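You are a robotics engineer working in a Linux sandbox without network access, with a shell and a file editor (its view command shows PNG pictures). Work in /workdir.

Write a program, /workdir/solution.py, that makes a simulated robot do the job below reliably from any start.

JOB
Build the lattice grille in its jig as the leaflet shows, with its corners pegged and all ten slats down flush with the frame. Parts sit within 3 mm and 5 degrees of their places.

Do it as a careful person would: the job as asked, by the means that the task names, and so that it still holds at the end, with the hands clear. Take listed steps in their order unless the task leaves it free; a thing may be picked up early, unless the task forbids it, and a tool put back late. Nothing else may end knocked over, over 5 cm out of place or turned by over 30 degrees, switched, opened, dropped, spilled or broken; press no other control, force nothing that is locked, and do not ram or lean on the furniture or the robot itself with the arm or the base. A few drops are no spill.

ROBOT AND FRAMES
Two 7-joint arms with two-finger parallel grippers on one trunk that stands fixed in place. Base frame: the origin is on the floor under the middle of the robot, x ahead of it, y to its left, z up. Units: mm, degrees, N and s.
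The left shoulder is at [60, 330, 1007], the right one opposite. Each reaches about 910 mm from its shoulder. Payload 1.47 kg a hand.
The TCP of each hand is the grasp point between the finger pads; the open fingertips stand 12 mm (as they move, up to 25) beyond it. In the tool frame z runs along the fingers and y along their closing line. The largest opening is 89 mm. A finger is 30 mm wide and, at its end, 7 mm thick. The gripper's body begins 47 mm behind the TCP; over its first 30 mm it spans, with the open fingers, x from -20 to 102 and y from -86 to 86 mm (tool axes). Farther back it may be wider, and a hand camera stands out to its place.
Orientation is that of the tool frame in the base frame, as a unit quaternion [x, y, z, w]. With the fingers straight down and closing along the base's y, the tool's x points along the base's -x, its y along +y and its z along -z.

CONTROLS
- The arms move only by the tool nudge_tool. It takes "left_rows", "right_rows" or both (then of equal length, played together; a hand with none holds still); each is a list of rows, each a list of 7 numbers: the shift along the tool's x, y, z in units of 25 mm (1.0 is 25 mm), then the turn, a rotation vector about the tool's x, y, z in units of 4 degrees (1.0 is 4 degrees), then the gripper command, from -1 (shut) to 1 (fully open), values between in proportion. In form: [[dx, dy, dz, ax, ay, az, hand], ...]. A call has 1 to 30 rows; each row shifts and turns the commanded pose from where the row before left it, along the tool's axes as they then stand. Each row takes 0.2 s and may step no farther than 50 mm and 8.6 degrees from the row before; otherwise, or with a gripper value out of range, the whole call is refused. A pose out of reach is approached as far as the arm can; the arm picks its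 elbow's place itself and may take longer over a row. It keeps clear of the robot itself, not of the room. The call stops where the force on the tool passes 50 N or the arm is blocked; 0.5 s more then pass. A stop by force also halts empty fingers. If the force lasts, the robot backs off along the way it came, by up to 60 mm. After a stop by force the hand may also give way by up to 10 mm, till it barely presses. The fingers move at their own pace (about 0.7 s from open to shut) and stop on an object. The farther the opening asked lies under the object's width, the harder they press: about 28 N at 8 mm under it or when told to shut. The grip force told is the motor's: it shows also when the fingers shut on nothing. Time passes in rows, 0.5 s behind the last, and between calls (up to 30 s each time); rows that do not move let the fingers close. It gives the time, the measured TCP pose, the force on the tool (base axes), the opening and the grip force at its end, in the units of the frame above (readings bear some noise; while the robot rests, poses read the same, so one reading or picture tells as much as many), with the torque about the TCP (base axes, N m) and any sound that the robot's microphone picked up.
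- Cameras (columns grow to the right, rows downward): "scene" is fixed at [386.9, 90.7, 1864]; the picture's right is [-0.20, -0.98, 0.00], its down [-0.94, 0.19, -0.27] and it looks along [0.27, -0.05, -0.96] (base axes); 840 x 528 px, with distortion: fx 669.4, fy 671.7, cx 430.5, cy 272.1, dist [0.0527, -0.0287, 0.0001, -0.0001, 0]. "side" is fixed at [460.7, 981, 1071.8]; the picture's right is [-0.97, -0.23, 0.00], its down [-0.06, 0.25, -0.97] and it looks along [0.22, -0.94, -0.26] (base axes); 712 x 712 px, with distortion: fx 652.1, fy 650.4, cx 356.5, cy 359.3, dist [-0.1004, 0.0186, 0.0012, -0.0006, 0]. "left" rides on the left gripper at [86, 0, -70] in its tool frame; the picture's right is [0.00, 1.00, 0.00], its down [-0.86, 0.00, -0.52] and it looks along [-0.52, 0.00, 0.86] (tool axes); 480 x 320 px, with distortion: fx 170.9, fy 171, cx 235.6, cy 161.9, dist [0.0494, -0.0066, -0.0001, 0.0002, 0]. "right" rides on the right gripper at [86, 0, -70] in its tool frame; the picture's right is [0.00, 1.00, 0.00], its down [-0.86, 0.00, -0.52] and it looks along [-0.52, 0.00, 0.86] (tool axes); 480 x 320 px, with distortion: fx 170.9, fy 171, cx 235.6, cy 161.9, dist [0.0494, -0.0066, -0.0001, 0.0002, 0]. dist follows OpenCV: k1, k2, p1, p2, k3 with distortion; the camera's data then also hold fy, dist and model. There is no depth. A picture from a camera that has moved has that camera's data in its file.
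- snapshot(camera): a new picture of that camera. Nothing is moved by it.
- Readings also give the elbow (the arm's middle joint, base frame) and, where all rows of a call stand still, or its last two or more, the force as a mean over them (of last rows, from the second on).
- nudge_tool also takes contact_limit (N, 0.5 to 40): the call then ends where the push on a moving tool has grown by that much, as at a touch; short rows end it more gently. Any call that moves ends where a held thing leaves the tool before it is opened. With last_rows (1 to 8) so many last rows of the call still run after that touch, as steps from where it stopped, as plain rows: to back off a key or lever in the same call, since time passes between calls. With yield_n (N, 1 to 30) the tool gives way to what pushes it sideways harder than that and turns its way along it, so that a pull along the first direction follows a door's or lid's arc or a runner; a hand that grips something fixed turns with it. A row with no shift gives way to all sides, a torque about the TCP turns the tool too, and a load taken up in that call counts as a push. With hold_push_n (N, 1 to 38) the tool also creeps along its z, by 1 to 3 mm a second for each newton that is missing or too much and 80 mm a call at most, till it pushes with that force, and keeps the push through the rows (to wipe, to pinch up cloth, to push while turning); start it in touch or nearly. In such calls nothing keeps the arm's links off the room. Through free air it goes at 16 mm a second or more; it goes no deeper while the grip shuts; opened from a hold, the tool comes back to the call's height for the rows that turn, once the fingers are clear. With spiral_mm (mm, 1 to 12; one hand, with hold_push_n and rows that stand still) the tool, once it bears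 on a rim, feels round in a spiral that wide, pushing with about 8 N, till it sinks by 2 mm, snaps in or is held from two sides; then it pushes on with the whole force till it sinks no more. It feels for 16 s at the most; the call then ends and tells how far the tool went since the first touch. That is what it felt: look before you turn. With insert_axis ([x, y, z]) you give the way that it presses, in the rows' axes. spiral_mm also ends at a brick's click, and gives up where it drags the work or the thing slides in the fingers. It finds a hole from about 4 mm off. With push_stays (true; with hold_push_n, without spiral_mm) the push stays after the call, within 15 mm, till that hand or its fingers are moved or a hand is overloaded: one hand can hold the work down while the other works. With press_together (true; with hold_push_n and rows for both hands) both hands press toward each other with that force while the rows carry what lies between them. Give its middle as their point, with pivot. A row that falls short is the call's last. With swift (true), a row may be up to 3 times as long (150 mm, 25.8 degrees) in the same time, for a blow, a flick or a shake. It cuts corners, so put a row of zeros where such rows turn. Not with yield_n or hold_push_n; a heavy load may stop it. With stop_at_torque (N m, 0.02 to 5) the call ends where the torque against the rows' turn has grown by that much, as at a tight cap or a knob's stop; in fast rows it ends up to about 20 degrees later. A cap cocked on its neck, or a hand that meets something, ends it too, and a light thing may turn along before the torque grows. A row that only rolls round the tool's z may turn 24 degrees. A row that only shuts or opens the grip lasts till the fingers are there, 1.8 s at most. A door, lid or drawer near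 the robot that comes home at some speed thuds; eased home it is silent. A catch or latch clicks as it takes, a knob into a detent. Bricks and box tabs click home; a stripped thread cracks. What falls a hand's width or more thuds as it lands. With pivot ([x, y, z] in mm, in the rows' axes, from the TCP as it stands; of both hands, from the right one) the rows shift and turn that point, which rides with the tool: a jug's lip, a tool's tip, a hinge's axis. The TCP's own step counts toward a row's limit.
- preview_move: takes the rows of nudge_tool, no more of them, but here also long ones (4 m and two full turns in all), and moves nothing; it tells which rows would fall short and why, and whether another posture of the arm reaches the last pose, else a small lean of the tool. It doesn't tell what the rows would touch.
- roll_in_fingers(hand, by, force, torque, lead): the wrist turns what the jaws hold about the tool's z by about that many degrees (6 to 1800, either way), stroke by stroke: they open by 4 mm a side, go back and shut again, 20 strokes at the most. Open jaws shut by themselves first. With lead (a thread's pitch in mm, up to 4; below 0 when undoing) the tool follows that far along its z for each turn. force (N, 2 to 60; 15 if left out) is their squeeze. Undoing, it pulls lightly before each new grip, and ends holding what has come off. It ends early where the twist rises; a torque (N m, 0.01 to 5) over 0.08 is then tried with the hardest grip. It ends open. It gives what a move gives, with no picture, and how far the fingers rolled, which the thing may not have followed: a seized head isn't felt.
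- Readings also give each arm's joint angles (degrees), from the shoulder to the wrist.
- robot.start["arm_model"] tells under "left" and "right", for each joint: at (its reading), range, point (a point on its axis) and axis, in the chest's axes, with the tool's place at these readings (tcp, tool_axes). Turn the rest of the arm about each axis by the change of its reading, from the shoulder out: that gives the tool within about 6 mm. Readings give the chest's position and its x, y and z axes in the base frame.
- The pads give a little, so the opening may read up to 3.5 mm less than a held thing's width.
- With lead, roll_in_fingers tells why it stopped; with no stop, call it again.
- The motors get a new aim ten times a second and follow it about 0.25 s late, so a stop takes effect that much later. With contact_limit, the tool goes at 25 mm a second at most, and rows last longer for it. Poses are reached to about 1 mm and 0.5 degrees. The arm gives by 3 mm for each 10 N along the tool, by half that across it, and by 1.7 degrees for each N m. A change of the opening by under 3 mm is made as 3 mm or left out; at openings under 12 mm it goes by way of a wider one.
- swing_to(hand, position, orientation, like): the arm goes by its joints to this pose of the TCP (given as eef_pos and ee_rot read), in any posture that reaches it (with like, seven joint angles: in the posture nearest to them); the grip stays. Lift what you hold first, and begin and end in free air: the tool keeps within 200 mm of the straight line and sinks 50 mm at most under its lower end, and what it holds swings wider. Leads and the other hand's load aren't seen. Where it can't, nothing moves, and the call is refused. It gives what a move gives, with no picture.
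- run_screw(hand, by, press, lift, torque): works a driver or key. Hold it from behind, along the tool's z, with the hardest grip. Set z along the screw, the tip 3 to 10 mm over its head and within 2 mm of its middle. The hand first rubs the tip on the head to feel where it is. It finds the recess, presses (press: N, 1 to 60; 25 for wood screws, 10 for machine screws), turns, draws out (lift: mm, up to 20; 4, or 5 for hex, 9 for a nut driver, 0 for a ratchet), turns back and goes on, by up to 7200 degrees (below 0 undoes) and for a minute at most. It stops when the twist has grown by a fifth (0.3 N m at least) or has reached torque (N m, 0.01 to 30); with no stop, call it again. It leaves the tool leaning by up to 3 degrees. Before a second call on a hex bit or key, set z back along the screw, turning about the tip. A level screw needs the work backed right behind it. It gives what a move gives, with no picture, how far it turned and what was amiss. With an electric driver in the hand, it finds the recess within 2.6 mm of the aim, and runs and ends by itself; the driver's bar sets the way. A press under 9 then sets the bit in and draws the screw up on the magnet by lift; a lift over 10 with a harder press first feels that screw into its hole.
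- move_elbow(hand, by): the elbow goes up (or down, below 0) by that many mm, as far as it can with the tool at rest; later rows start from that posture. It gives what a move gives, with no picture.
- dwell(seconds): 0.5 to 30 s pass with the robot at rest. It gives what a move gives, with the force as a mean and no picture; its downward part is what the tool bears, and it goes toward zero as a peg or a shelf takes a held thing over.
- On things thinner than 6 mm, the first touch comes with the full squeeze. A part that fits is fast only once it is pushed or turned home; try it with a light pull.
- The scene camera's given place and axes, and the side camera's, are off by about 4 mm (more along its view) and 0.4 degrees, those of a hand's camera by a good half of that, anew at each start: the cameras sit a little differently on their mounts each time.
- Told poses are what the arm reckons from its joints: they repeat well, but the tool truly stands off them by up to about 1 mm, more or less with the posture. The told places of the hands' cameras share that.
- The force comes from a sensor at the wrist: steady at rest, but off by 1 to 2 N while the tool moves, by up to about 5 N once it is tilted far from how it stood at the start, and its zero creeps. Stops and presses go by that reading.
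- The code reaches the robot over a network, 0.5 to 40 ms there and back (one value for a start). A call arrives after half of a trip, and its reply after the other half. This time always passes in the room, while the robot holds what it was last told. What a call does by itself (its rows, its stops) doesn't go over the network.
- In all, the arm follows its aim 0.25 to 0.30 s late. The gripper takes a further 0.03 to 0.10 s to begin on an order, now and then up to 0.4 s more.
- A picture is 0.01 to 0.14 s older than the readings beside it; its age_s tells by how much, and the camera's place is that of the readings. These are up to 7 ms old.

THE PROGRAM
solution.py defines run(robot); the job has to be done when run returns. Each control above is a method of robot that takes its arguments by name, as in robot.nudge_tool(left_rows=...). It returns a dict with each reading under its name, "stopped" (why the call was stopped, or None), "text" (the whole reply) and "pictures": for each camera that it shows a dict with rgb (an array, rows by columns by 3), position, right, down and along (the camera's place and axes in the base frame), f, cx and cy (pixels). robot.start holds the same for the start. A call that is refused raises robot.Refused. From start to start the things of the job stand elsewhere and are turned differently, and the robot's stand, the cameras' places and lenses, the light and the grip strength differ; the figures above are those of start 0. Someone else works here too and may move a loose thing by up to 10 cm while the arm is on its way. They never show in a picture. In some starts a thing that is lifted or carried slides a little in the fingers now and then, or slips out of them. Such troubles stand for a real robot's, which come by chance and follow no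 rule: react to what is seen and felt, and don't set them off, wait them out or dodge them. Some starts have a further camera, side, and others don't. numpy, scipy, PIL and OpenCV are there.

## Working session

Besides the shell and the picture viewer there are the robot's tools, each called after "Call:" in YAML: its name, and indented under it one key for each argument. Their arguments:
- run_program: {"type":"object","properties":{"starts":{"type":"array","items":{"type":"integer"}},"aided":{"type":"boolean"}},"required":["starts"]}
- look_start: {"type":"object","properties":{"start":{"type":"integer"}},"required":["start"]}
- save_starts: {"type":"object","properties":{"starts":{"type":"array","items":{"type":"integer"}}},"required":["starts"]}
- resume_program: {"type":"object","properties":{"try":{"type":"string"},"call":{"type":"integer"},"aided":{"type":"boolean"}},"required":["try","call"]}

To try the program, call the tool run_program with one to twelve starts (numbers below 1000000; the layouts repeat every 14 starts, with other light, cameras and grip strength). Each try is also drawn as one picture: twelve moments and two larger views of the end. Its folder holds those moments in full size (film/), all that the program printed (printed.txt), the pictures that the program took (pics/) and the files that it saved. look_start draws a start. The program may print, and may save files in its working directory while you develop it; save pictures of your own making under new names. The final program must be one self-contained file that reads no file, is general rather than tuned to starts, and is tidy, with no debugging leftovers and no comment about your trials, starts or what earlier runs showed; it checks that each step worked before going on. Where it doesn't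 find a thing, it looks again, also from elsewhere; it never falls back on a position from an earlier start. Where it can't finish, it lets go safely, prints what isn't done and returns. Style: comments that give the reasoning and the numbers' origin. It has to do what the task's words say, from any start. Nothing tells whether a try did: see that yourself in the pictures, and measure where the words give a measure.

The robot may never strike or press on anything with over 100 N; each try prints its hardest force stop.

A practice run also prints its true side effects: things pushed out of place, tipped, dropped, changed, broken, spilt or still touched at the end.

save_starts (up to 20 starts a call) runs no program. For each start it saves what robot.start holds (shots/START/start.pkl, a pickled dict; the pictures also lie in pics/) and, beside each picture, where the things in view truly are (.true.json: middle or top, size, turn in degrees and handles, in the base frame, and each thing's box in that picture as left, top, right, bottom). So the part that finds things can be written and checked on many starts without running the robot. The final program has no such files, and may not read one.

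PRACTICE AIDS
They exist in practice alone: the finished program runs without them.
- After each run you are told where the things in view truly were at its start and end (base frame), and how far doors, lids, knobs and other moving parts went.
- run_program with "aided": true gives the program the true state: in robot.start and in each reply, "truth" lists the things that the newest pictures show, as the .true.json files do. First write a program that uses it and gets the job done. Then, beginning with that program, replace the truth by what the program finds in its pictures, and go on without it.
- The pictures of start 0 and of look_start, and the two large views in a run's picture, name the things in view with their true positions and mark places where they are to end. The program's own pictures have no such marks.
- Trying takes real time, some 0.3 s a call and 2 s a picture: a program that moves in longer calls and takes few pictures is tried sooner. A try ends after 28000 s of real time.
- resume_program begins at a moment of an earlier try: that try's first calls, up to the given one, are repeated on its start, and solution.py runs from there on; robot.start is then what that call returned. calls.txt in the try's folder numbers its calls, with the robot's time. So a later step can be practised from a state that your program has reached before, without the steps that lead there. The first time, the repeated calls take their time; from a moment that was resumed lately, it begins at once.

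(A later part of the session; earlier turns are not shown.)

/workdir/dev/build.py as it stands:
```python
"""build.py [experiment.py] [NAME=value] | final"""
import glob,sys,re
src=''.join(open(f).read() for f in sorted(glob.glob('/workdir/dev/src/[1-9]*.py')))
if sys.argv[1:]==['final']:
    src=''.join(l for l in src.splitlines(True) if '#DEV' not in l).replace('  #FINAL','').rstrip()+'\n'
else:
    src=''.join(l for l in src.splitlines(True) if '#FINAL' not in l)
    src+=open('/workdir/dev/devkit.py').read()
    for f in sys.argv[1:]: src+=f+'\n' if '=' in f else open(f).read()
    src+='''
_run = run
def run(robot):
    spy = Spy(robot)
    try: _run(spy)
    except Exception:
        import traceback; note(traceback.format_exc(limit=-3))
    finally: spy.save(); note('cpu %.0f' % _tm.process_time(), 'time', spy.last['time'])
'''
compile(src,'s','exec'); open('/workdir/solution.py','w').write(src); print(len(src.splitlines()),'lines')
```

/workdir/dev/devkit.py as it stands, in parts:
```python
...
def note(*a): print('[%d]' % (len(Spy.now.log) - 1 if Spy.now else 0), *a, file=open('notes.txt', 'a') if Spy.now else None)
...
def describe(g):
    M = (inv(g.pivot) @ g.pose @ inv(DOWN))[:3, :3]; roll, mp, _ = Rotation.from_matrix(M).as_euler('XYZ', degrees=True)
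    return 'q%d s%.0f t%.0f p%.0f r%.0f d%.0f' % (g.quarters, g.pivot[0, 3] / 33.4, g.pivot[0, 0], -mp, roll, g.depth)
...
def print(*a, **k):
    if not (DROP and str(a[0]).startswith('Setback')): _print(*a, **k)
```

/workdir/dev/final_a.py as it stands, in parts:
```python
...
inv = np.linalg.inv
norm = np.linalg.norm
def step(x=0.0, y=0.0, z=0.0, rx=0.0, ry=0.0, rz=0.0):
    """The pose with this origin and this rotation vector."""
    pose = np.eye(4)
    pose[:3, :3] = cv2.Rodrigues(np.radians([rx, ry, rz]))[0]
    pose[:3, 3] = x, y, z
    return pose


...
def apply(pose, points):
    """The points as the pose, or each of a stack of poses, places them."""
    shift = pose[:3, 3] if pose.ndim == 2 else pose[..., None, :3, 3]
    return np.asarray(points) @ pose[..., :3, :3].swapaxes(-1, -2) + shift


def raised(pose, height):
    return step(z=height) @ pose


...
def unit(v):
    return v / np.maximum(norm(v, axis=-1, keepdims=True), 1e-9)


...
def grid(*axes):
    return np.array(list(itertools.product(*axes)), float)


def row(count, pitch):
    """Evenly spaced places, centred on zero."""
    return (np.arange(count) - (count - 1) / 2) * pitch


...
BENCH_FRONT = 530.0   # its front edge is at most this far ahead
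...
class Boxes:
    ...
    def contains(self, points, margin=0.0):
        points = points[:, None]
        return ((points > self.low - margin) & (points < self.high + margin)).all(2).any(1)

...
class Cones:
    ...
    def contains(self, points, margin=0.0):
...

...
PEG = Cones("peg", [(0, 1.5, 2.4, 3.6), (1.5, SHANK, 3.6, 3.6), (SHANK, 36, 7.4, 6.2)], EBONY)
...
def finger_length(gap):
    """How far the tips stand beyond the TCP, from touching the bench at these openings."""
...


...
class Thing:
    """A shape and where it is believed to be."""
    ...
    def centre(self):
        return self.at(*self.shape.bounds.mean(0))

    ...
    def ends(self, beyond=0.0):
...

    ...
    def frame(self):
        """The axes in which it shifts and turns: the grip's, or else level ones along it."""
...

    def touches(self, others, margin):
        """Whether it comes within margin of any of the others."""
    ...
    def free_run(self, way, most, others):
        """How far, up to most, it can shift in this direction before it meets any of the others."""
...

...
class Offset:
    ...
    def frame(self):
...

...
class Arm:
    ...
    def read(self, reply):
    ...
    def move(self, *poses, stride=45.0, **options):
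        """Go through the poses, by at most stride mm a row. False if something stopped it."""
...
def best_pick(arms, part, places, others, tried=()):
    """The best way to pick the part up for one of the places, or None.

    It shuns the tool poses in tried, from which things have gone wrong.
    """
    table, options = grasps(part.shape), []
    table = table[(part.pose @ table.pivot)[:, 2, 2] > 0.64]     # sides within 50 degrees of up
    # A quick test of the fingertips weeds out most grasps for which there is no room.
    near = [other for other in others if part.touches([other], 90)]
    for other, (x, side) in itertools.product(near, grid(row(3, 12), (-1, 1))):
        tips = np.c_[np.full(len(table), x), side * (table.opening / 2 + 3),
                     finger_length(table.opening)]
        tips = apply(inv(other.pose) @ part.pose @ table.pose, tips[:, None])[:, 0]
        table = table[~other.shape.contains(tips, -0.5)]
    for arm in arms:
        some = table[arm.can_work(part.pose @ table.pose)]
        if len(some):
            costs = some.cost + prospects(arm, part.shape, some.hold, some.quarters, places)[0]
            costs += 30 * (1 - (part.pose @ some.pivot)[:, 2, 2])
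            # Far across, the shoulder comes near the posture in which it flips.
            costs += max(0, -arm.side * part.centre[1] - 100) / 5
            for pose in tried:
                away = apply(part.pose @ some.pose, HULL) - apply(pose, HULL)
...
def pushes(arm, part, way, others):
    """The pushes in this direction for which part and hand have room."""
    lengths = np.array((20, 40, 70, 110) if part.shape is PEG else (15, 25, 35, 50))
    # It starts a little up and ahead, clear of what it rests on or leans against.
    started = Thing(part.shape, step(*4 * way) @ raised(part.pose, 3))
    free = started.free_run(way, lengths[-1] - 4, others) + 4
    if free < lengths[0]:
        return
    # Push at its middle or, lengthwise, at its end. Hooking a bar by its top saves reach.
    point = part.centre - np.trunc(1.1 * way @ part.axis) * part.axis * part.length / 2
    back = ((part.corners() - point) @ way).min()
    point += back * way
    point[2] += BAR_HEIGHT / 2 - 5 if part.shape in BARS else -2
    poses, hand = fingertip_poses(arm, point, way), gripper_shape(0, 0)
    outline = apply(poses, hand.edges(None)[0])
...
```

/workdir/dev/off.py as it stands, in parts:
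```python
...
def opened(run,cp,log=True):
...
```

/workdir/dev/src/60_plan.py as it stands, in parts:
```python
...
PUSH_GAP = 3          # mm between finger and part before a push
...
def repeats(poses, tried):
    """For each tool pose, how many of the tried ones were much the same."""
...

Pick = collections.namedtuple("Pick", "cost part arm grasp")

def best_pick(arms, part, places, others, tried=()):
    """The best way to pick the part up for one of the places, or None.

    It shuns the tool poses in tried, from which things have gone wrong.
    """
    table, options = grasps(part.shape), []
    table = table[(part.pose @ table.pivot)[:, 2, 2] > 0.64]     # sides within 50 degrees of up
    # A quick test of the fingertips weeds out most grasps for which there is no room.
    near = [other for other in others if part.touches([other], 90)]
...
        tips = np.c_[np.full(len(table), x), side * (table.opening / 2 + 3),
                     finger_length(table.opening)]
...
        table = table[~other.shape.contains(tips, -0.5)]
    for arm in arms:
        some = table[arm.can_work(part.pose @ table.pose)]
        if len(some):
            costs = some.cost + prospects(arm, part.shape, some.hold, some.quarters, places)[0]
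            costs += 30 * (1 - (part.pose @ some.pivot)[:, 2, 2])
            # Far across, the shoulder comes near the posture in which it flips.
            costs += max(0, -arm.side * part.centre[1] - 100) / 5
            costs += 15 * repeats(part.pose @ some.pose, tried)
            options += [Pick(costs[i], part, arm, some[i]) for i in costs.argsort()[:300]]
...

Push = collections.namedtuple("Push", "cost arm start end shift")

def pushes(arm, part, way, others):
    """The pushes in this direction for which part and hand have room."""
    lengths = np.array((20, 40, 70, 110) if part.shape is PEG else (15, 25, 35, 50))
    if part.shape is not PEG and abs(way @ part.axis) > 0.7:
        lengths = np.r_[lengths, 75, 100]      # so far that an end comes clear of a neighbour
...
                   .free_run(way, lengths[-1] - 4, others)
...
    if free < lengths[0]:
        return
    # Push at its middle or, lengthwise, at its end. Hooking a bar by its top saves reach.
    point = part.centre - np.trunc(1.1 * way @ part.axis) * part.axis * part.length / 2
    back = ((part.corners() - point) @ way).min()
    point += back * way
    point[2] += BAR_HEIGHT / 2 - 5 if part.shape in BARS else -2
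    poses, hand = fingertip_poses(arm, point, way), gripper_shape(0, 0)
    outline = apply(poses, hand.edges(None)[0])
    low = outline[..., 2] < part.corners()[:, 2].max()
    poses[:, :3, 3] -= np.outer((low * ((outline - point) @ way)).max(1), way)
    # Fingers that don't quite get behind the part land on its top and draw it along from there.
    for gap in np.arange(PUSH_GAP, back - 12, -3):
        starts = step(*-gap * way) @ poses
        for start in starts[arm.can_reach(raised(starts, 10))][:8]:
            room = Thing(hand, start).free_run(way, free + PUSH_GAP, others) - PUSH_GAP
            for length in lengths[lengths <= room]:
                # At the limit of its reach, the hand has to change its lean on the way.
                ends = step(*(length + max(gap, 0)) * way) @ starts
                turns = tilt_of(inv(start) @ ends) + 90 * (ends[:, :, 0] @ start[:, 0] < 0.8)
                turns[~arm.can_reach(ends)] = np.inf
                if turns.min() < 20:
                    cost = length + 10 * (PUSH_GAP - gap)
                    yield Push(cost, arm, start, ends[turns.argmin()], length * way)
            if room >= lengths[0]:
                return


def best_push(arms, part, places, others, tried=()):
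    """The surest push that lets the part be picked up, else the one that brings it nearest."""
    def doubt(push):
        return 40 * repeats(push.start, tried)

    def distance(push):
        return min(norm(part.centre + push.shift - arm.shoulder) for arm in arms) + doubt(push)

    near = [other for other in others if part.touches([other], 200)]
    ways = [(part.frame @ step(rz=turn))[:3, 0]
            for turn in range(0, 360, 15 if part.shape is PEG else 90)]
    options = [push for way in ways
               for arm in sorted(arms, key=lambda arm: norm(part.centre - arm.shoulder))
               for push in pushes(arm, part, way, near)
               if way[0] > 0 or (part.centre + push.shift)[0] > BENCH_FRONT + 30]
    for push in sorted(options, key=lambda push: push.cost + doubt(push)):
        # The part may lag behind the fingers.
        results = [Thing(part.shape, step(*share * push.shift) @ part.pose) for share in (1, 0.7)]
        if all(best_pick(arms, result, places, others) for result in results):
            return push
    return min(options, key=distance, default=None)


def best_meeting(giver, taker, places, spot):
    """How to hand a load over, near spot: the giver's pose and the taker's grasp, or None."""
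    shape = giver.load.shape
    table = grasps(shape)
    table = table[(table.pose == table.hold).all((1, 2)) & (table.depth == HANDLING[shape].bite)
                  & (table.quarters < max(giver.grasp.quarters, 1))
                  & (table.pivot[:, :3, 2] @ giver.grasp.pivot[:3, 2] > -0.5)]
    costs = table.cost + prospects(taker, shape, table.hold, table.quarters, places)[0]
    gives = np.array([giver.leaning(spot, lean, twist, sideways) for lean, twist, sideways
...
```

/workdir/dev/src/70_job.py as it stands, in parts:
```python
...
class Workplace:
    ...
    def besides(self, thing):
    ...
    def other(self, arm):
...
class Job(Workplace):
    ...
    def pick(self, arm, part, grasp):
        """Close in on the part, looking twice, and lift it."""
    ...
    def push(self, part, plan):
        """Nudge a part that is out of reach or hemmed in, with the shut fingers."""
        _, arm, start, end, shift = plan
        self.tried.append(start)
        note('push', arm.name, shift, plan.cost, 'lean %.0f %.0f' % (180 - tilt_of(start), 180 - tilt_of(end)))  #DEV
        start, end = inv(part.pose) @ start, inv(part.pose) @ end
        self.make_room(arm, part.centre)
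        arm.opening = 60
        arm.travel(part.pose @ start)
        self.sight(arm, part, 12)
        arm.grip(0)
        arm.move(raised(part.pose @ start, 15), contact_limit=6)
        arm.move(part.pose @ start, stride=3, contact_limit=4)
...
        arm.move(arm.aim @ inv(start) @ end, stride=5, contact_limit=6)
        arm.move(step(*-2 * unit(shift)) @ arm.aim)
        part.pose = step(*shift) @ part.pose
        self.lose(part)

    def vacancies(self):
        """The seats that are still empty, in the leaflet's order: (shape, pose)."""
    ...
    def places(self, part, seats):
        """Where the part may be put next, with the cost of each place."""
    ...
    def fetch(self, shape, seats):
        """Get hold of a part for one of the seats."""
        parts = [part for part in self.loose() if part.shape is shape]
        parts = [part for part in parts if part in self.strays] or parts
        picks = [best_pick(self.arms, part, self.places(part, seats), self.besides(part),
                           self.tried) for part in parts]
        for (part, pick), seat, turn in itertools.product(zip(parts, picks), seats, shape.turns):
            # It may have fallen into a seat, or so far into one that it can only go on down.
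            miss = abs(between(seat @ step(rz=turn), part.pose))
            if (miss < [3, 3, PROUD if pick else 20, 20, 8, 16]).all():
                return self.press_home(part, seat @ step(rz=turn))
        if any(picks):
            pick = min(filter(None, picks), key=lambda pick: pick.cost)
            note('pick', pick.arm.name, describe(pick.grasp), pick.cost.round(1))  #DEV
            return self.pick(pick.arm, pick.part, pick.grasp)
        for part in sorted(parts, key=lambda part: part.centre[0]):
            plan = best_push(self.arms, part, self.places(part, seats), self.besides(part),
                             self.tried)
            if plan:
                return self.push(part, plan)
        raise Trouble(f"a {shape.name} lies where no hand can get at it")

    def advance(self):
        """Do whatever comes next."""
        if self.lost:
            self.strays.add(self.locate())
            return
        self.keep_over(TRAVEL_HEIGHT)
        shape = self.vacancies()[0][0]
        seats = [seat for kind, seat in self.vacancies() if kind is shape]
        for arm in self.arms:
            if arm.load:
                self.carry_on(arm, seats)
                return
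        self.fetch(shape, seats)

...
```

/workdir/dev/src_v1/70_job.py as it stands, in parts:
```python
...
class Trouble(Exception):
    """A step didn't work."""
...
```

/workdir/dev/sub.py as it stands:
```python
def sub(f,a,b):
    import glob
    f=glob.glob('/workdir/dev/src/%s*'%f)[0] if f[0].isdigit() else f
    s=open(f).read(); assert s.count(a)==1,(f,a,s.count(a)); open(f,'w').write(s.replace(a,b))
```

```bash
cd /workdir/dev; grep -n "aside\b" src/60_plan.py; grep -n "give = 2.5" src/70_job.py; python - <<'E'
from sub import sub
sub('60','''    for other, (x, side) in itertools.product(near, grid(row(3, 12), (-1, 1))):
        tips = np.c_[np.full(len(table), x), side * (table.opening / 2 + 3),
                     finger_length(table.opening)]
        tips = apply(inv(other.pose) @ part.pose @ table.pose, tips[:, None])[:, 0]
        table = table[~other.shape.contains(tips, -0.5)]
''','''    for other, (x, side), frame in itertools.product(near, grid(row(3, 12), (-1, 1)),
                                                     ("pose", "hold")):
        tips = np.c_[np.full(len(table), x), side * (table.opening / 2 + 3),
                     finger_length(table.opening)]
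        tips = apply(inv(other.pose) @ part.pose @ table[frame], tips[:, None])[:, 0]
        table = table[~other.shape.contains(tips, -0.5)]
''')
sub('60','''    # It starts a little up and ahead, clear of what it rests on or leans against.
    started = Thing(part.shape, step(*4 * way) @ raised(part.pose, 3))
    free = started.free_run(way, lengths[-1] - 4, others) + 4
''','''    # It starts a little up, ahead and aside, clear of what it rests on or lies against.
    free = 4 + max(Thing(part.shape, step(*4 * way + aside) @ raised(part.pose, 3))
                   .free_run(way, lengths[-1] - 4, others)
                   for aside in np.outer(row(3, 2.5), np.cross(way, (0, 0, 1))))
''')
sub('70','''        # Fingers that have landed on its top need a few newtons there to draw it along.
        give = 2.5 * ((arm.pose - part.pose @ start)[2, 3] > 1.5)
        note('  give', give, (arm.pose - part.pose @ start)[2, 3].round(1))  #DEV
        low = raised(arm.aim, -give)
        arm.move(low, low @ inv(start) @ end, stride=5, contact_limit=6 + 2 * give)
        arm.move(step(*-2 * unit(shift)) @ raised(arm.aim, give))
''','''        note('  landed', (arm.pose - part.pose @ start)[2, 3].round(1))  #DEV
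        arm.move(arm.aim @ inv(start) @ end, stride=5, contact_limit=6)
        arm.move(step(*-2 * unit(shift)) @ arm.aim)
''')
E
python build.py "RESUME='034_start64',131"; diff <(sed -n '/    def push/,/def vacancies/p' final_a.py) <(sed -n '/    def push/,/def vacancies/p' src/70_job.py | grep -v DEV)
cat > /tmp/t.py <<'E'
import sys,time; sys.path.insert(0,'/workdir/dev')
from off import *
for run,cp in (('035_start64',156),('035_start64',193),('035_start64',299),('034_start64',267),('029_start51',354)):
    job,_=opened(run,cp,False); shape=job.vacancies()[0][0]; seats=[s for k,s in job.vacancies() if k is shape]
    for part in job.strays:
        if part.shape is not shape or part in job.built: continue
        near=[o for o in job.besides(part) if part.touches([o],200)]
        pk=best_pick(job.arms,part,job.places(part,seats),job.besides(part))
        print(run,cp,part.centre.round(),pk and describe(pk.grasp),[(p.shift[:2].round().astype(int).tolist(),int(p.cost)) for t in range(0,360,90) for p in pushes(job.arms[1],part,(part.frame@step(rz=t))[:3,0],near)])
        t=time.time();p=best_push(job.arms,part,job.places(part,seats),job.besides(part)); print('  ->',p and (p.shift,p.cost),round(time.time()-t))
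E
timeout 500 python /tmp/t.py
```

```text
90:                aside = (abs(offset) - best_offset) / shape.size[0] * (shape is not PEG)
91:                cost = abs(roll) / 2 + abs(pitch - 10) / 10 + (9 * aside) ** 2 + 30 * (1 - bite)
508:        give = 2.5 * ((arm.pose - part.pose @ start)[2, 3] > 1.5)
2122 lines
1c1
<     def push(self, part, places):
---
>     def push(self, part, plan):
3,6c3,4
<         plan = best_push(self.arms, part, places, self.besides(part))
<         if not plan:
<             raise Trouble(f"a {part.shape.name} lies where no hand can get at it")
<         arm, start, end, shift = plan
---
>         _, arm, start, end, shift = plan
>         self.tried.append(start)
035_start64 156 [ 852. -299.  753.] None [([0, -15], 15), ([0, -25], 25), ([-1, -35], 35), ([-1, -50], 50), ([-1, -75], 75), ([-2, -100], 100), ([0, 15], 15), ([0, 25], 25), ([1, 35], 35), ([1, 50], 50), ([-15, 0], 225), ([-25, 0], 235), ([-35, 1], 245), ([-50, 1], 260)]
  -> (array([ -0.84, -49.99,   0.  ]), np.float64(50.0)) 1
035_start64 156 [ 876. -290.  753.] None [([0, -15], 15), ([0, -25], 25), ([0, -35], 35), ([-1, -50], 50), ([-1, -75], 75), ([-1, -100], 100), ([15, 0], 225), ([25, 0], 235), ([35, 0], 245), ([50, -1], 260), ([0, 15], 15), ([0, 25], 25), ([0, 35], 35), ([1, 50], 50), ([1, 75], 75), ([1, 100], 100)]
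  -> (array([ -0.65, -50.  ,   0.  ]), np.float64(50.0)) 2
035_start64 193 [ 862. -299.  754.] None [([1, -15], 15), ([2, -25], 25), ([3, -35], 35), ([4, -50], 50), ([6, -75], 75), ([8, -100], 100), ([-1, 15], 15), ([-2, 25], 25), ([-3, 35], 35), ([-4, 50], 50), ([-15, -1], 225), ([-25, -2], 235), ([-35, -3], 245), ([-50, -4], 260)]
  -> (array([-14.95,  -1.23,   0.  ]), np.float64(225.0)) 2
035_start64 193 [ 887. -290.  754.] None [([1, -15], 15), ([2, -25], 25), ([2, -35], 35), ([4, -50], 50), ([5, -75], 75), ([7, -100], 100), ([15, 1], 225), ([25, 2], 235), ([35, 2], 245), ([-1, 15], 15), ([-2, 25], 25), ([-2, 35], 35), ([-4, 50], 50), ([-5, 75], 75), ([-7, 100], 100)]
  -> (array([-1.07, 14.96,  0.  ]), np.float64(15.0)) 1
035_start64 299 [ 867. -298.  753.] None []
  -> None 0
035_start64 299 [ 887. -290.  754.] None []
  -> None 0
034_start64 267 [ 876. -290.  753.] None [([0, -15], 15), ([0, -25], 25), ([0, -35], 35), ([0, -50], 50), ([-1, -75], 75), ([-1, -100], 100), ([15, 0], 225), ([25, 0], 235), ([35, 0], 245), ([50, 0], 260), ([0, 15], 15), ([0, 25], 25), ([0, 35], 35), ([0, 50], 50), ([1, 75], 75), ([1, 100], 100)]
  -> (array([ -0.48, -50.  ,   0.  ]), np.float64(50.0)) 2
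034_start64 267 [ 852. -299.  753.] None [([0, -15], 15), ([0, -25], 25), ([-1, -35], 35), ([-1, -50], 50), ([-1, -75], 75), ([-2, -100], 100), ([0, 15], 15), ([0, 25], 25), ([1, 35], 35), ([1, 50], 50), ([-15, 0], 225), ([-25, 0], 235), ([-35, 1], 245), ([-50, 1], 260)]
  -> (array([ -0.83, -49.99,   0.  ]), np.float64(50.0)) 1
029_start51 354 [ 740. -306.  758.] None [([-1, 15], 15), ([-1, 25], 25), ([-2, 35], 35), ([-2, 50], 50), ([-4, 75], 75), ([-5, 100], 100), ([1, -15], 15), ([1, -25], 25), ([2, -35], 35), ([2, -50], 50), ([4, -75], 75), ([5, -100], 100), ([15, 1], 135), ([25, 1], 145), ([35, 2], 155), ([50, 2], 170)]
  -> (array([-1.72, 34.96,  0.  ]), np.float64(35.0)) 2
```

```bash
cd /workdir/dev; python - <<'E'
from sub import sub
sub('60','''Push = collections.namedtuple("Push", "cost arm start end shift")''','''Push = collections.namedtuple("Push", "cost part arm start end shift")''')
sub('60','''    """The pushes in this direction for which part and hand have room."""''','''    """The pushes in this direction for which part and hand have room; the cost is their risk."""''')
sub('60','''    # Fingers that don't quite get behind the part land on its top and draw it along from there.
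''','''    # Fingers that don't quite get behind the part may still catch its edge, or roll a peg along.
''')
sub('60','''                    cost = length + 10 * (PUSH_GAP - gap)
                    yield Push(cost, arm, start, ends[turns.argmin()], length * way)
''','''                    risk = 3 * (PUSH_GAP - gap)
                    yield Push(risk, part, arm, start, ends[turns.argmin()], length * way)
''')
s=open('src/60_plan.py').read()
a=s.index('def best_push'); b=s.index('def best_meeting')
s=s[:a]+'''def best_push(arms, part, places, others, tried=()):
    """The shortest sure push that lets the part be picked up, else the one that brings it nearest.

    Its cost is its risk plus, in the one case, its length, and in the other, the distance left.
    """
    def distance(push):
        return min(norm(part.centre + push.shift - arm.shoulder) for arm in arms)

    near = [other for other in others if part.touches([other], 200)]
    ways = [(part.frame @ step(rz=turn))[:3, 0]
            for turn in range(0, 360, 15 if part.shape is PEG else 90)]
    options = [push._replace(cost=push.cost + 25 * repeats(push.start, tried)) for way in ways
               for arm in sorted(arms, key=lambda arm: norm(part.centre - arm.shoulder))
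               for push in pushes(arm, part, way, near)
               if way[0] > 0 or (part.centre + push.shift)[0] > BENCH_FRONT + 30]
    sure = [push._replace(cost=3 * push.cost + norm(push.shift).round()) for push in options
            if push.cost < cheapest(options).cost + 55]
    for push in sorted(sure, key=lambda push: push.cost):
        # The part may lag behind the fingers.
        results = [Thing(part.shape, step(*share * push.shift) @ part.pose) for share in (1, 0.7)]
        if all(best_pick(arms, result, places, others) for result in results):
            return push
    return cheapest(push._replace(cost=push.cost + distance(push)) for push in options)


'''+s[b:]
s=s.replace('''Pick = collections.namedtuple("Pick"''','''def cheapest(plans):
    return min(filter(None, plans), key=lambda plan: plan.cost, default=None)


Pick = collections.namedtuple("Pick"''')
open('src/60_plan.py','w').write(s)
s=open('src/70_job.py').read()
a=s.index('        if any(picks):'); b=s.index('    def advance')
s=s[:a]+'''        if pick := cheapest(picks):
            note('pick', pick.arm.name, describe(pick.grasp), pick.cost.round(1))  #DEV
            return self.pick(pick.arm, pick.part, pick.grasp)
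        if push := cheapest(best_push(self.arms, part, self.places(part, seats),
                                      self.besides(part), self.tried) for part in parts):
            return self.push(push)
        raise Trouble(f"a {shape.name} lies where no hand can get at it")

'''+s[b:]
s=s.replace("    def push(self, part, plan):","    def push(self, plan):").replace("        _, arm, start, end, shift = plan","        _, part, arm, start, end, shift = plan")
open('src/70_job.py','w').write(s)
E
python build.py "RESUME='034_start64',131"; timeout 500 python /tmp/t.py | grep -- "->"; cat t9.py
```

```text
2125 lines
  -> (array([ -0.65, -50.  ,   0.  ]), np.float64(854.3358658477745)) 1
  -> (array([ -0.84, -49.99,   0.  ]), np.float64(50.0)) 1
  -> (array([-2.87, 34.88,  0.  ]), np.float64(841.0464120421808)) 1
  -> (array([-1.07, 14.96,  0.  ]), np.float64(865.2607762942271)) 1
  -> None 0
  -> None 0
  -> (array([ -0.83, -49.99,   0.  ]), np.float64(50.0)) 1
  -> (array([ -0.48, -50.  ,   0.  ]), np.float64(854.4385402729404)) 1
  -> (array([-1.72, 34.96,  0.  ]), np.float64(35.0)) 2
# offline: the plan for every layout
from t5 import *
import t5
exec(open('devkit.py').read().split('DROP, SEED')[0].split('def describe')[1].join(['def describe','']).split('def packv')[0])
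for s in range(14):
    arms,jig,world,loose=layout(s); st,_=shot(s); r=R(); r.start=st
    job=Job(r); job.world=world; job.bench,job.jig=world[:2]; line='%2d x%d'%(s,jig.pose[0,3]); t0=time.process_time()
    while job.vacancies() and line.count('PUSH')<5:
        shape=job.vacancies()[0][0]; seats=[q for k,q in job.vacancies() if k is shape]
        parts=[p for p in job.loose() if p.shape is shape]
        picks=[best_pick(job.arms,p,job.places(p,seats),job.besides(p)) for p in parts]
        if not any(picks):
            p=min(parts,key=lambda p:p.centre[0]); t1=time.process_time(); plan=best_push(job.arms,p,job.places(p,seats),job.besides(p))
            if not plan: line+=' NOPUSH'; break
            line+=' PUSH%s l%d-%d(%.0fs)'%(plan[3][:2].round(),180-tilt_of(plan[1]),180-tilt_of(plan[2]),time.process_time()-t1); p.pose=step(*plan[3])@p.pose; continue
        k=min(filter(None,picks),key=lambda k:k.cost); pl=job.places(k.part,seats)
        _,[n]=prospects(k.arm,shape,k.grasp.hold[None],k.grasp.quarters,pl)
        if shape in BARS or k.cost>10: line+=' [%s %s %s %.0f]'%(shape.name[0],k.arm.name[0],describe(k.grasp)[3:],k.cost)
        if n<0: line+=' HANDOVER'; n=0
        k.part.pose=pl[n][0]
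        if is_among(pl[n][0],seats): job.built[k.part]=pl[n][0]
        else: line+='>'
    print(line,'%.0fs'%(time.process_time()-t0),flush=True)
```

Call:
resume_program:
  try: "034_start64"
  call: 131

```text
start 64: the program ran to its end; ended at 906 s after 220 calls; force stops 0; side effects: none; picture: runs/036_start64/film.png
truly, at the start (base frame, mm): long frame rail middle [702.0, 221.0, 754.0], turned 4.0 degrees; short frame stile middle [798.0, -304.0, 754.0], turned -86.0 degrees; long frame rail middle [705.0, 276.0, 754.0], turned -1.0 degrees; short frame stile middle [861.0, -291.0, 754.0], turned -92.0 degrees; maple slat middle [549.0, -257.0, 758.0], turned -103.0 degrees; maple slat middle [586.0, -265.0, 758.0], turned -103.0 degrees; maple slat middle [623.0, -274.0, 758.0], turned -103.0 degrees; maple slat middle [660.0, -283.0, 758.0], turned -103.0 degrees; maple slat middle [697.0, -292.0, 758.0], turned -103.0 degrees; maple slat middle [734.0, -301.0, 758.0], turned -103.0 degrees; walnut slat middle [688.0, 457.0, 758.0], turned 18.0 degrees; walnut slat middle [700.0, 421.0, 758.0], turned 18.0 degrees; walnut slat middle [712.0, 385.0, 758.0], turned 18.0 degrees; walnut slat middle [724.0, 349.0, 758.0], turned 18.0 degrees; corner peg middle [564.0, 31.0, 761.0], turned -93.0 degrees; corner peg middle [561.0, -15.0, 761.0], turned -93.0 degrees
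truly, at the end (base frame, mm): long frame rail middle [826.0, 20.0, 763.0], turned 90.0 degrees; short frame stile middle [525.0, -445.0, 754.0], turned -159.0 degrees; long frame rail middle [644.0, 19.0, 763.0], turned -90.0 degrees; short frame stile middle [861.0, -291.0, 754.0], turned -92.0 degrees; maple slat middle [549.0, -257.0, 758.0], turned -103.0 degrees; maple slat middle [586.0, -265.0, 758.0], turned -103.0 degrees; maple slat middle [623.0, -274.0, 758.0], turned -103.0 degrees; maple slat middle [660.0, -283.0, 758.0], turned -103.0 degrees; maple slat middle [697.0, -292.0, 758.0], turned -103.0 degrees; maple slat middle [734.0, -301.0, 758.0], turned -103.0 degrees; walnut slat middle [688.0, 457.0, 758.0], turned 18.0 degrees; walnut slat middle [700.0, 421.0, 758.0], turned 18.0 degrees; walnut slat middle [712.0, 385.0, 758.0], turned 18.0 degrees; walnut slat middle [724.0, 349.0, 758.0], turned 18.0 degrees; corner peg middle [564.0, 31.0, 761.0], turned -93.0 degrees; corner peg middle [561.0, -15.0, 761.0], turned -93.0 degrees
Setback: the stile is not where it was.
solution.py:739: RuntimeWarning: invalid value encountered in cast
  self.view.project(around).round().astype(np.int32)), 1)
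Setback: the stile is not where it was.
Setback: the stile is not where it was.
Not finished: a stile is lost and nowhere in sight.
Not built in: 2 x stile.
Not built in: 4 x peg.
Not built in: 6 x maple slat.
Not built in: 4 x walnut slat.
```

```bash
cd /workdir/dev; cut -c1-200 ../runs/036_start64/notes.txt | head -70; sed -n 125,135p ../runs/036_start64/calls.txt | cut -c1-200; echo; sed -n 125,135p ../runs/035_start64/calls.txt | cut -c1-200
```

```text
[0] == checkpoint 131 built 2
[3]    SHORT right [-739.86 -704.51  -34.97    9.53   -5.75   54.25] [73.4, 65.4, -23.9, 25.5, 19.3, 80.6, 160.6]
[14]    way round stile [-19.   7.  17. -73.]
[14] locate stile False [643.34  18.87 763.32] yaw 89 tilt 178 [[-0.02, 0.46, 0.26], [-0.07, 0.44, 0.14]] #1 55/0.56/0.86 #2 56/0.73/0.43 #3 52/0.69/0.72 #4 59/0.61/0.87 
[21]    way round stile [165. 166. 127. 150.]
[21] locate stile True [592.63 720.26 777.28] yaw 4 tilt 52 [[0.26, 0.84, 0.44], [0.32, 0.96, 0.0]] #5 49/0.00/9.00 #6 81/0.80/0.10 #7 82/0.80/0.09 #8 82/0.80/0.08 
[21] == checkpoint 152 built 2
[21] pick left q1 s-2 t1 p10 r0 d18 86.6
[25] sight stile [ 3.   1.5  0.   0.   0.  -0. ] #9 98/0.00/9.00 [0. 0.] 
[25] TROUBLE the stile is not where it was
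[25] == checkpoint 156 built 2
[38]    way round stile [-236. -174. -218. -203.]
[38] locate stile False [506.79 554.93 753.95] yaw 78 tilt 90 [[-0.23, 0.07, 0.03], [-0.22, 0.0, 0.07]] #10 - #11 171/0.00/9.00 #12 3/0.00/9.00 #13 - 
[47]    way round stile [19. 29. 45. 23.]
[47] locate stile False [637.69  19.7  766.79] yaw 89 tilt 102 [[-0.03, 0.67, 0.23], [-0.06, 0.7, 0.18]] #14 70/0.17/1.27 #15 16/0.31/0.12 #16 80/0.78/0.05 #17 16/0.25/0.08 
[54]    way round stile [179. 112. 112.  56.]
[54] locate stile True [590.94 724.17 775.31] yaw 3 tilt 54 [[0.31, 0.86, 0.44], [0.3, 0.65, 0.38]] #18 47/0.00/9.00 #19 84/0.82/0.11 #20 84/0.83/0.08 #21 84/0.82/0.10 
[54] == checkpoint 185 built 2
[54] pick left q1 s-1 t1 p10 r0 d18 86.5
[57] sight stile [-12.58   7.69   0.01   0.     0.    -1.11] #22 149/0.02/0.59 [0.   0.06] 
[57] TROUBLE the stile is not where it was
[57] == checkpoint 188 built 2
[70]    way round stile [-142. -135. -133. -154.]
[70] locate stile False [468.75 532.5  755.17] yaw 75 tilt 18 [[-0.16, 0.04, 0.07], [-0.21, 0.01, 0.11]] #23 - #24 100/0.07/0.10 #25 - #26 82/0.09/0.20 
[79]    way round stile [ 169.  -24. -104.  161.]
[79] locate stile False [643.3   53.19 762.98] yaw -90 tilt 180 [[-0.07, 0.81, 0.86], [-0.01, 0.65, 0.27]] #27 96/0.89/0.56 #28 104/0.85/0.12 #29 81/0.84/0.10 #30 27/1.00/0.38 
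[88]    way round stile [265.  47. -40. 247.]
[88] locate stile False [826.02 -13.72 763.21] yaw 90 tilt 180 [[-0.11, 0.86, 0.9], [-0.11, 0.89, 0.63]] #31 119/0.90/0.31 #32 80/0.94/0.10 #33 112/0.89/0.09 #34 122/0.88/0.10 
[105]    way round stile [-372. -444. -398. -447.]
[105] locate stile False [1127.16  795.87  827.48] yaw 83 tilt 94 [[1.24, 0.01, 0.11], [1.16, 0.01, 0.19]] #35 - #36 147/0.06/0.55 #37 147/0.06/0.62 #38 135/0.02/0.13 
[112]    way round stile [186. 175.  36. 171.]
[112] locate stile True [590.64 717.25 780.9 ] yaw 9 tilt 124 [[0.26, 0.89, 0.49], [0.25, 0.96, 0.25]] #39 13/0.00/9.00 #40 79/0.86/0.13 #41 80/0.85/0.14 #42 80/0.86/0.16 
[112] == checkpoint 243 built 2
[112] pick left q1 s-2 t1 p-0 r0 d18 86.6
[115] sight stile [ 5.33  1.27 -0.02  0.    0.    0.23] #43 63/0.06/0.18 [0.04 0.17] 
[115] TROUBLE the stile is not where it was
[115] == checkpoint 246 built 2
[128]    way round stile [-26. -77. -79. -41.]
[128] locate stile False [499.36 526.46 755.15] yaw -92 tilt 3 [[-0.12, 0.12, 0.07], [-0.15, 0.03, 0.19]] #44 47/0.00/9.00 #45 57/0.14/0.24 #46 - #47 - 
[137]    way round stile [ 157.  -36. -115.  148.]
[137] locate stile False [643.62  53.06 762.85] yaw -90 tilt 179 [[-0.06, 0.8, 0.89], [-0.0, 0.59, 0.25]] #48 96/0.89/0.69 #49 90/0.87/0.10 #50 82/0.82/0.13 #51 24/1.00/0.40 
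[144]    way round stile [197. 130. 130.  61.]
[144] locate stile False [584.25 723.56 776.13] yaw 16 tilt 58 [[0.29, 0.95, 0.32], [0.31, 0.92, 0.32]] #52 - #53 84/0.86/0.10 #54 84/0.87/0.12 #55 84/0.86/0.12 
[159]    way round stile [ -95. -221. -179. -193.]
[159] locate stile False [577.17 715.52 784.22] yaw -172 tilt 139 [[0.48, 0.8, 0.0], [0.31, 0.79, 0.0]] #56 - #57 161/0.38/0.10 #58 162/0.39/0.07 #59 161/0.39/0.06 
[168]    way round stile [-31. -99. -93. -60.]
[168] locate stile False [462.6  520.68 751.28] yaw -107 tilt 103 [[-0.23, 0.25, 0.21], [-0.23, 0.23, 0.16]] #60 - #61 3/0.00/9.00 #62 - #63 93/0.27/0.23 
[178]    way round stile [307.  67. -28. 291.]
[178] locate stile False [825.99 -13.76 763.44] yaw 90 tilt 179 [[-0.08, 0.89, 0.91], [-0.07, 0.7, 0.65]] #64 119/0.91/0.39 #65 112/0.93/0.09 #66 117/0.95/0.08 #67 117/0.89/0.11 
[188]    way round stile [15.  0.  0.  0.]
[188] locate stile False [529.11 637.59 760.76] yaw -85 tilt 143 [[0.0, 0.0, 0.0], [0.0, 0.0, 0.0]] #68 3/0.00/9.00 #69 - #70 - #71 - 
[199]    way round stile [-543. -577. -628. -524.]
[199] locate stile False [ 966.78 -228.52  754.39] yaw 142 tilt 88 [[-0.32, 0.07, 0.21], [-0.35, 0.07, 0.17]] #72 125/0.00/1.41 #73 229/0.09/0.62 #74 195/0.06/1.05 #75 125/0.00/1.26 
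[207]    way round stile [15.  0.  0.  0.]
[207] locate stile False [542.88 657.82 754.  ] yaw 22 tilt 0 [[0.0, 0.0, 0.0], [0.0, 0.0, 0.0]] #76 - #77 - #78 - #79 - 
[218]    way round stile [-246. -383. -342. -346.]
[218] locate stile False [ 991.34 -245.26  750.94] yaw -48 tilt 96 [[-0.13, 0.14, 0.18], [-0.15, 0.14, 0.14]] #80 197/0.12/0.62 #81 160/0.17/0.42 #82 108/0.10/0.50 #83 103/0.16/0.33 
[218] TROUBLE a stile is lost and nowhere in sight
[218] GAVE UP a stile is lost and nowhere in sight 
[220] cpu 233 time 905.9
125 227.9 s nudge_tool
126 229.2 s dwell
127 229.3 s snapshot
128 231.1 s nudge_tool
129 232.2 s nudge_tool
130 233.6 s nudge_tool
131 237.7 s nudge_tool
132 240.6 s nudge_tool
133 245.0 s nudge_tool
134 246.5 s dwell
135 246.5 s snapshot

125 227.9 s nudge_tool
126 229.2 s dwell
127 229.3 s snapshot
128 231.1 s nudge_tool
129 232.2 s nudge_tool
130 233.6 s nudge_tool
131 235.5 s nudge_tool
132 238.4 s nudge_tool
133 243.7 s nudge_tool
134 243.7 s snapshot
135 249.3 s nudge_tool
```

View /workdir/runs/036_start64/film.png

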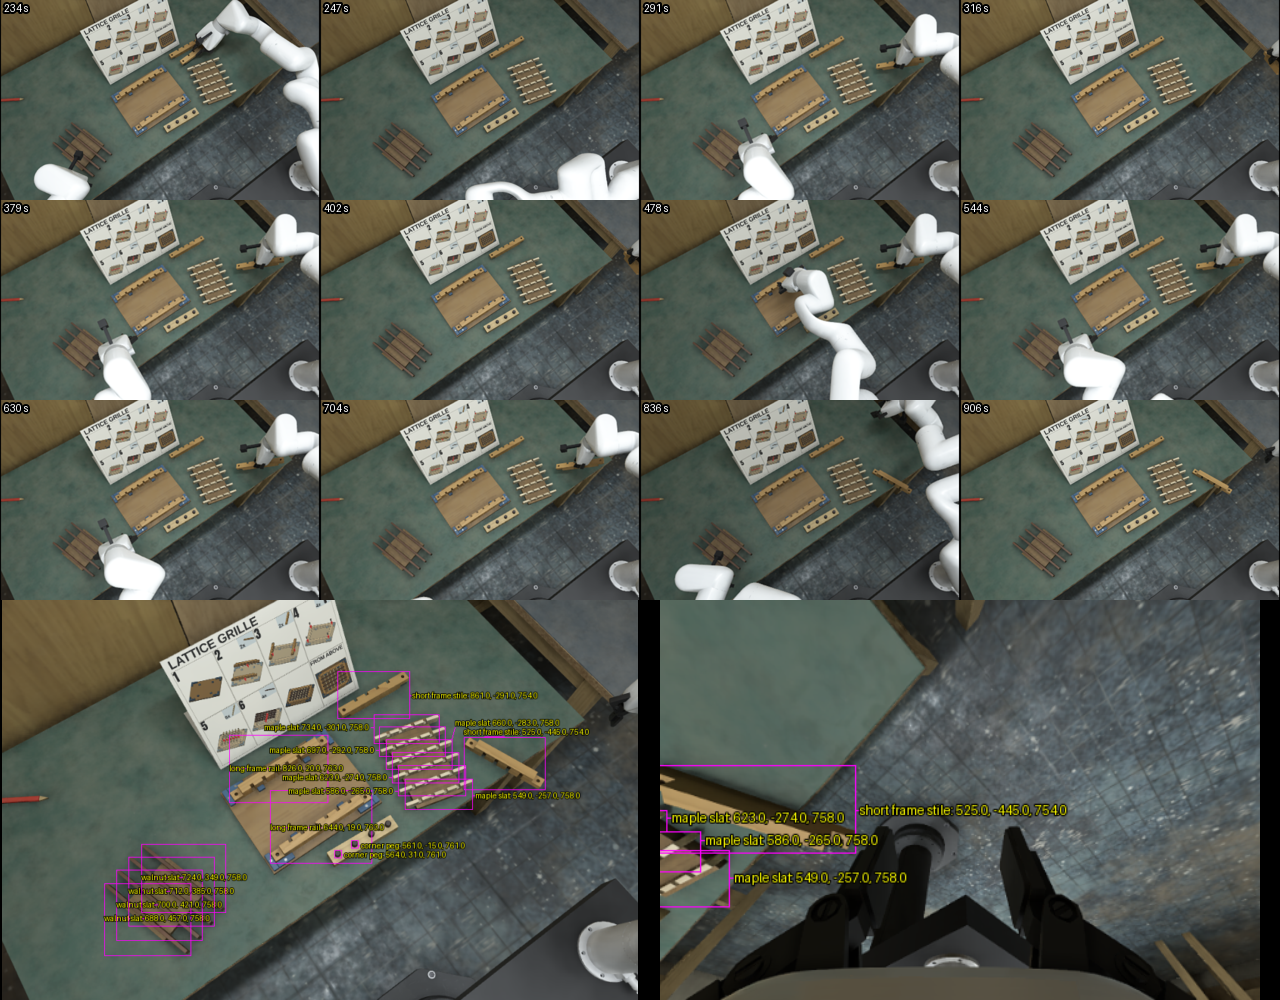

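```bash
cd /workdir/dev; grep -n "def project" -A16 src/30_vision.py; grep -n "def shows" -A5 src/30_vision.py; grep -n "^def sample" -A9 src/*.py
```

```text
67:    def project(self, points):
68-        local = apply(inv(self.pose), points)
69-        x, y = np.moveaxis(local[..., :2] / np.maximum(local[..., 2:], 1e-3), -1, 0)
70-        k1, k2, p1, p2, k3 = self.distortion
71-        r2 = np.minimum(x * x + y * y, 4)    # the polynomial holds only inside the picture
72-        k = 1 + r2 * (k1 + r2 * (k2 + r2 * k3))
73-        bent = np.stack([x * k + 2 * p1 * x * y + p2 * (r2 + 2 * x * x),
74-                         y * k + 2 * p2 * x * y + p1 * (r2 + 2 * y * y)], -1)
75-        return bent * self.matrix.diagonal()[:2] + self.matrix[:2, 2]
76-
77-    def rays(self, pixels):
78-        flat = cv2.undistortPointsIter(pixels.reshape(-1, 1, 2), self.matrix, self.distortion,
79-                                       None, None, (cv2.TERM_CRITERIA_COUNT, 12, 0))[:, 0]
80-        return unit(np.c_[flat, np.ones(len(flat))]) @ self.pose[:3, :3].T
81-
82-    def shows(self, pixels, border=5):
83-        return ((pixels > border) & (pixels < np.array(self.rgb.shape[1::-1]) - border - 1)).all(-1)
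82:    def shows(self, pixels, border=5):
83-        return ((pixels > border) & (pixels < np.array(self.rgb.shape[1::-1]) - border - 1)).all(-1)
84-
85-    def flow(self, points, pose):
86-        """Pixels that points move per mm or degree of a step of pose: points x 6 x 2."""
87-        here, local = self.project(points), apply(inv(pose), points)
src/30_vision.py:92:def sample(image, pixels, how=cv2.INTER_LINEAR):
src/30_vision.py-93-    spots = pixels.reshape(len(pixels), -1, 2).astype(np.float32)
src/30_vision.py-94-    return cv2.remap(image, spots, None, how).reshape(*pixels.shape[:-1], -1)
src/30_vision.py-95-
src/30_vision.py-96-
src/30_vision.py-97-class Outline:
src/30_vision.py-98-    """The edge points of a thing that a view should show, and the change of tone across each."""
src/30_vision.py-99-
src/30_vision.py-100-    def __init__(self, view, thing, others):
src/30_vision.py-101-        self.view = view
```

```bash
cd /workdir/dev; python - <<'E'
from sub import sub
sub('30',"np.maximum(local[..., 2:], 1e-3), -1, 0)","np.maximum(local[..., 2:], 1), -1, 0)")
E
ls ../runs/035_start64/cp*; python build.py "RESUME='035_start64',156"
```

```text
../runs/035_start64/cp131.pkl
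../runs/035_start64/cp144.pkl
../runs/035_start64/cp156.pkl
../runs/035_start64/cp166.pkl
../runs/035_start64/cp180.pkl
../runs/035_start64/cp193.pkl
../runs/035_start64/cp202.pkl
../runs/035_start64/cp216.pkl
../runs/035_start64/cp224.pkl
../runs/035_start64/cp237.pkl
../runs/035_start64/cp245.pkl
../runs/035_start64/cp258.pkl
../runs/035_start64/cp266.pkl
../runs/035_start64/cp279.pkl
../runs/035_start64/cp287.pkl
../runs/035_start64/cp299.pkl
2125 lines
```

Call:
resume_program:
  try: "035_start64"
  call: 156

```text
start 64: the program ran to its end; ended at 1190 s after 313 calls; force stops 0; side effects: grille stile on the floor; picture: runs/037_start64/film.png
truly, at the start (base frame, mm): long frame rail middle [702.0, 221.0, 754.0], turned 4.0 degrees; short frame stile middle [798.0, -304.0, 754.0], turned -86.0 degrees; long frame rail middle [705.0, 276.0, 754.0], turned -1.0 degrees; short frame stile middle [861.0, -291.0, 754.0], turned -92.0 degrees; maple slat middle [549.0, -257.0, 758.0], turned -103.0 degrees; maple slat middle [586.0, -265.0, 758.0], turned -103.0 degrees; maple slat middle [623.0, -274.0, 758.0], turned -103.0 degrees; maple slat middle [660.0, -283.0, 758.0], turned -103.0 degrees; maple slat middle [697.0, -292.0, 758.0], turned -103.0 degrees; maple slat middle [734.0, -301.0, 758.0], turned -103.0 degrees; walnut slat middle [688.0, 457.0, 758.0], turned 18.0 degrees; walnut slat middle [700.0, 421.0, 758.0], turned 18.0 degrees; walnut slat middle [712.0, 385.0, 758.0], turned 18.0 degrees; walnut slat middle [724.0, 349.0, 758.0], turned 18.0 degrees; corner peg middle [564.0, 31.0, 761.0], turned -93.0 degrees; corner peg middle [561.0, -15.0, 761.0], turned -93.0 degrees
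truly, at the end (base frame, mm): long frame rail middle [827.0, 20.0, 763.0], turned 90.0 degrees; short frame stile middle [412.0, 566.0, 14.0], turned 85.0 degrees; long frame rail middle [643.0, 19.0, 763.0], turned -90.0 degrees; short frame stile middle [735.0, 144.0, 763.0], turned -180.0 degrees; maple slat middle [549.0, -257.0, 758.0], turned -103.0 degrees; maple slat middle [586.0, -265.0, 758.0], turned -103.0 degrees; maple slat middle [623.0, -274.0, 758.0], turned -103.0 degrees; maple slat middle [660.0, -283.0, 758.0], turned -103.0 degrees; maple slat middle [697.0, -292.0, 758.0], turned -103.0 degrees; maple slat middle [734.0, -301.0, 758.0], turned -103.0 degrees; walnut slat middle [688.0, 457.0, 758.0], turned 18.0 degrees; walnut slat middle [700.0, 421.0, 758.0], turned 18.0 degrees; walnut slat middle [712.0, 385.0, 758.0], turned 18.0 degrees; walnut slat middle [724.0, 349.0, 758.0], turned 18.0 degrees; corner peg middle [564.0, 31.0, 761.0], turned -93.0 degrees; corner peg middle [561.0, -15.0, 761.0], turned -93.0 degrees
Setback: the stile is not where it was.
Setback: the stile is not where it was.
Setback: the stile is not where it was.
Setback: the stile is not where it was.
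Not finished: a stile is lost and nowhere in sight.
Not built in: 1 x stile.
Not built in: 4 x peg.
Not built in: 6 x maple slat.
Not built in: 4 x walnut slat.
```

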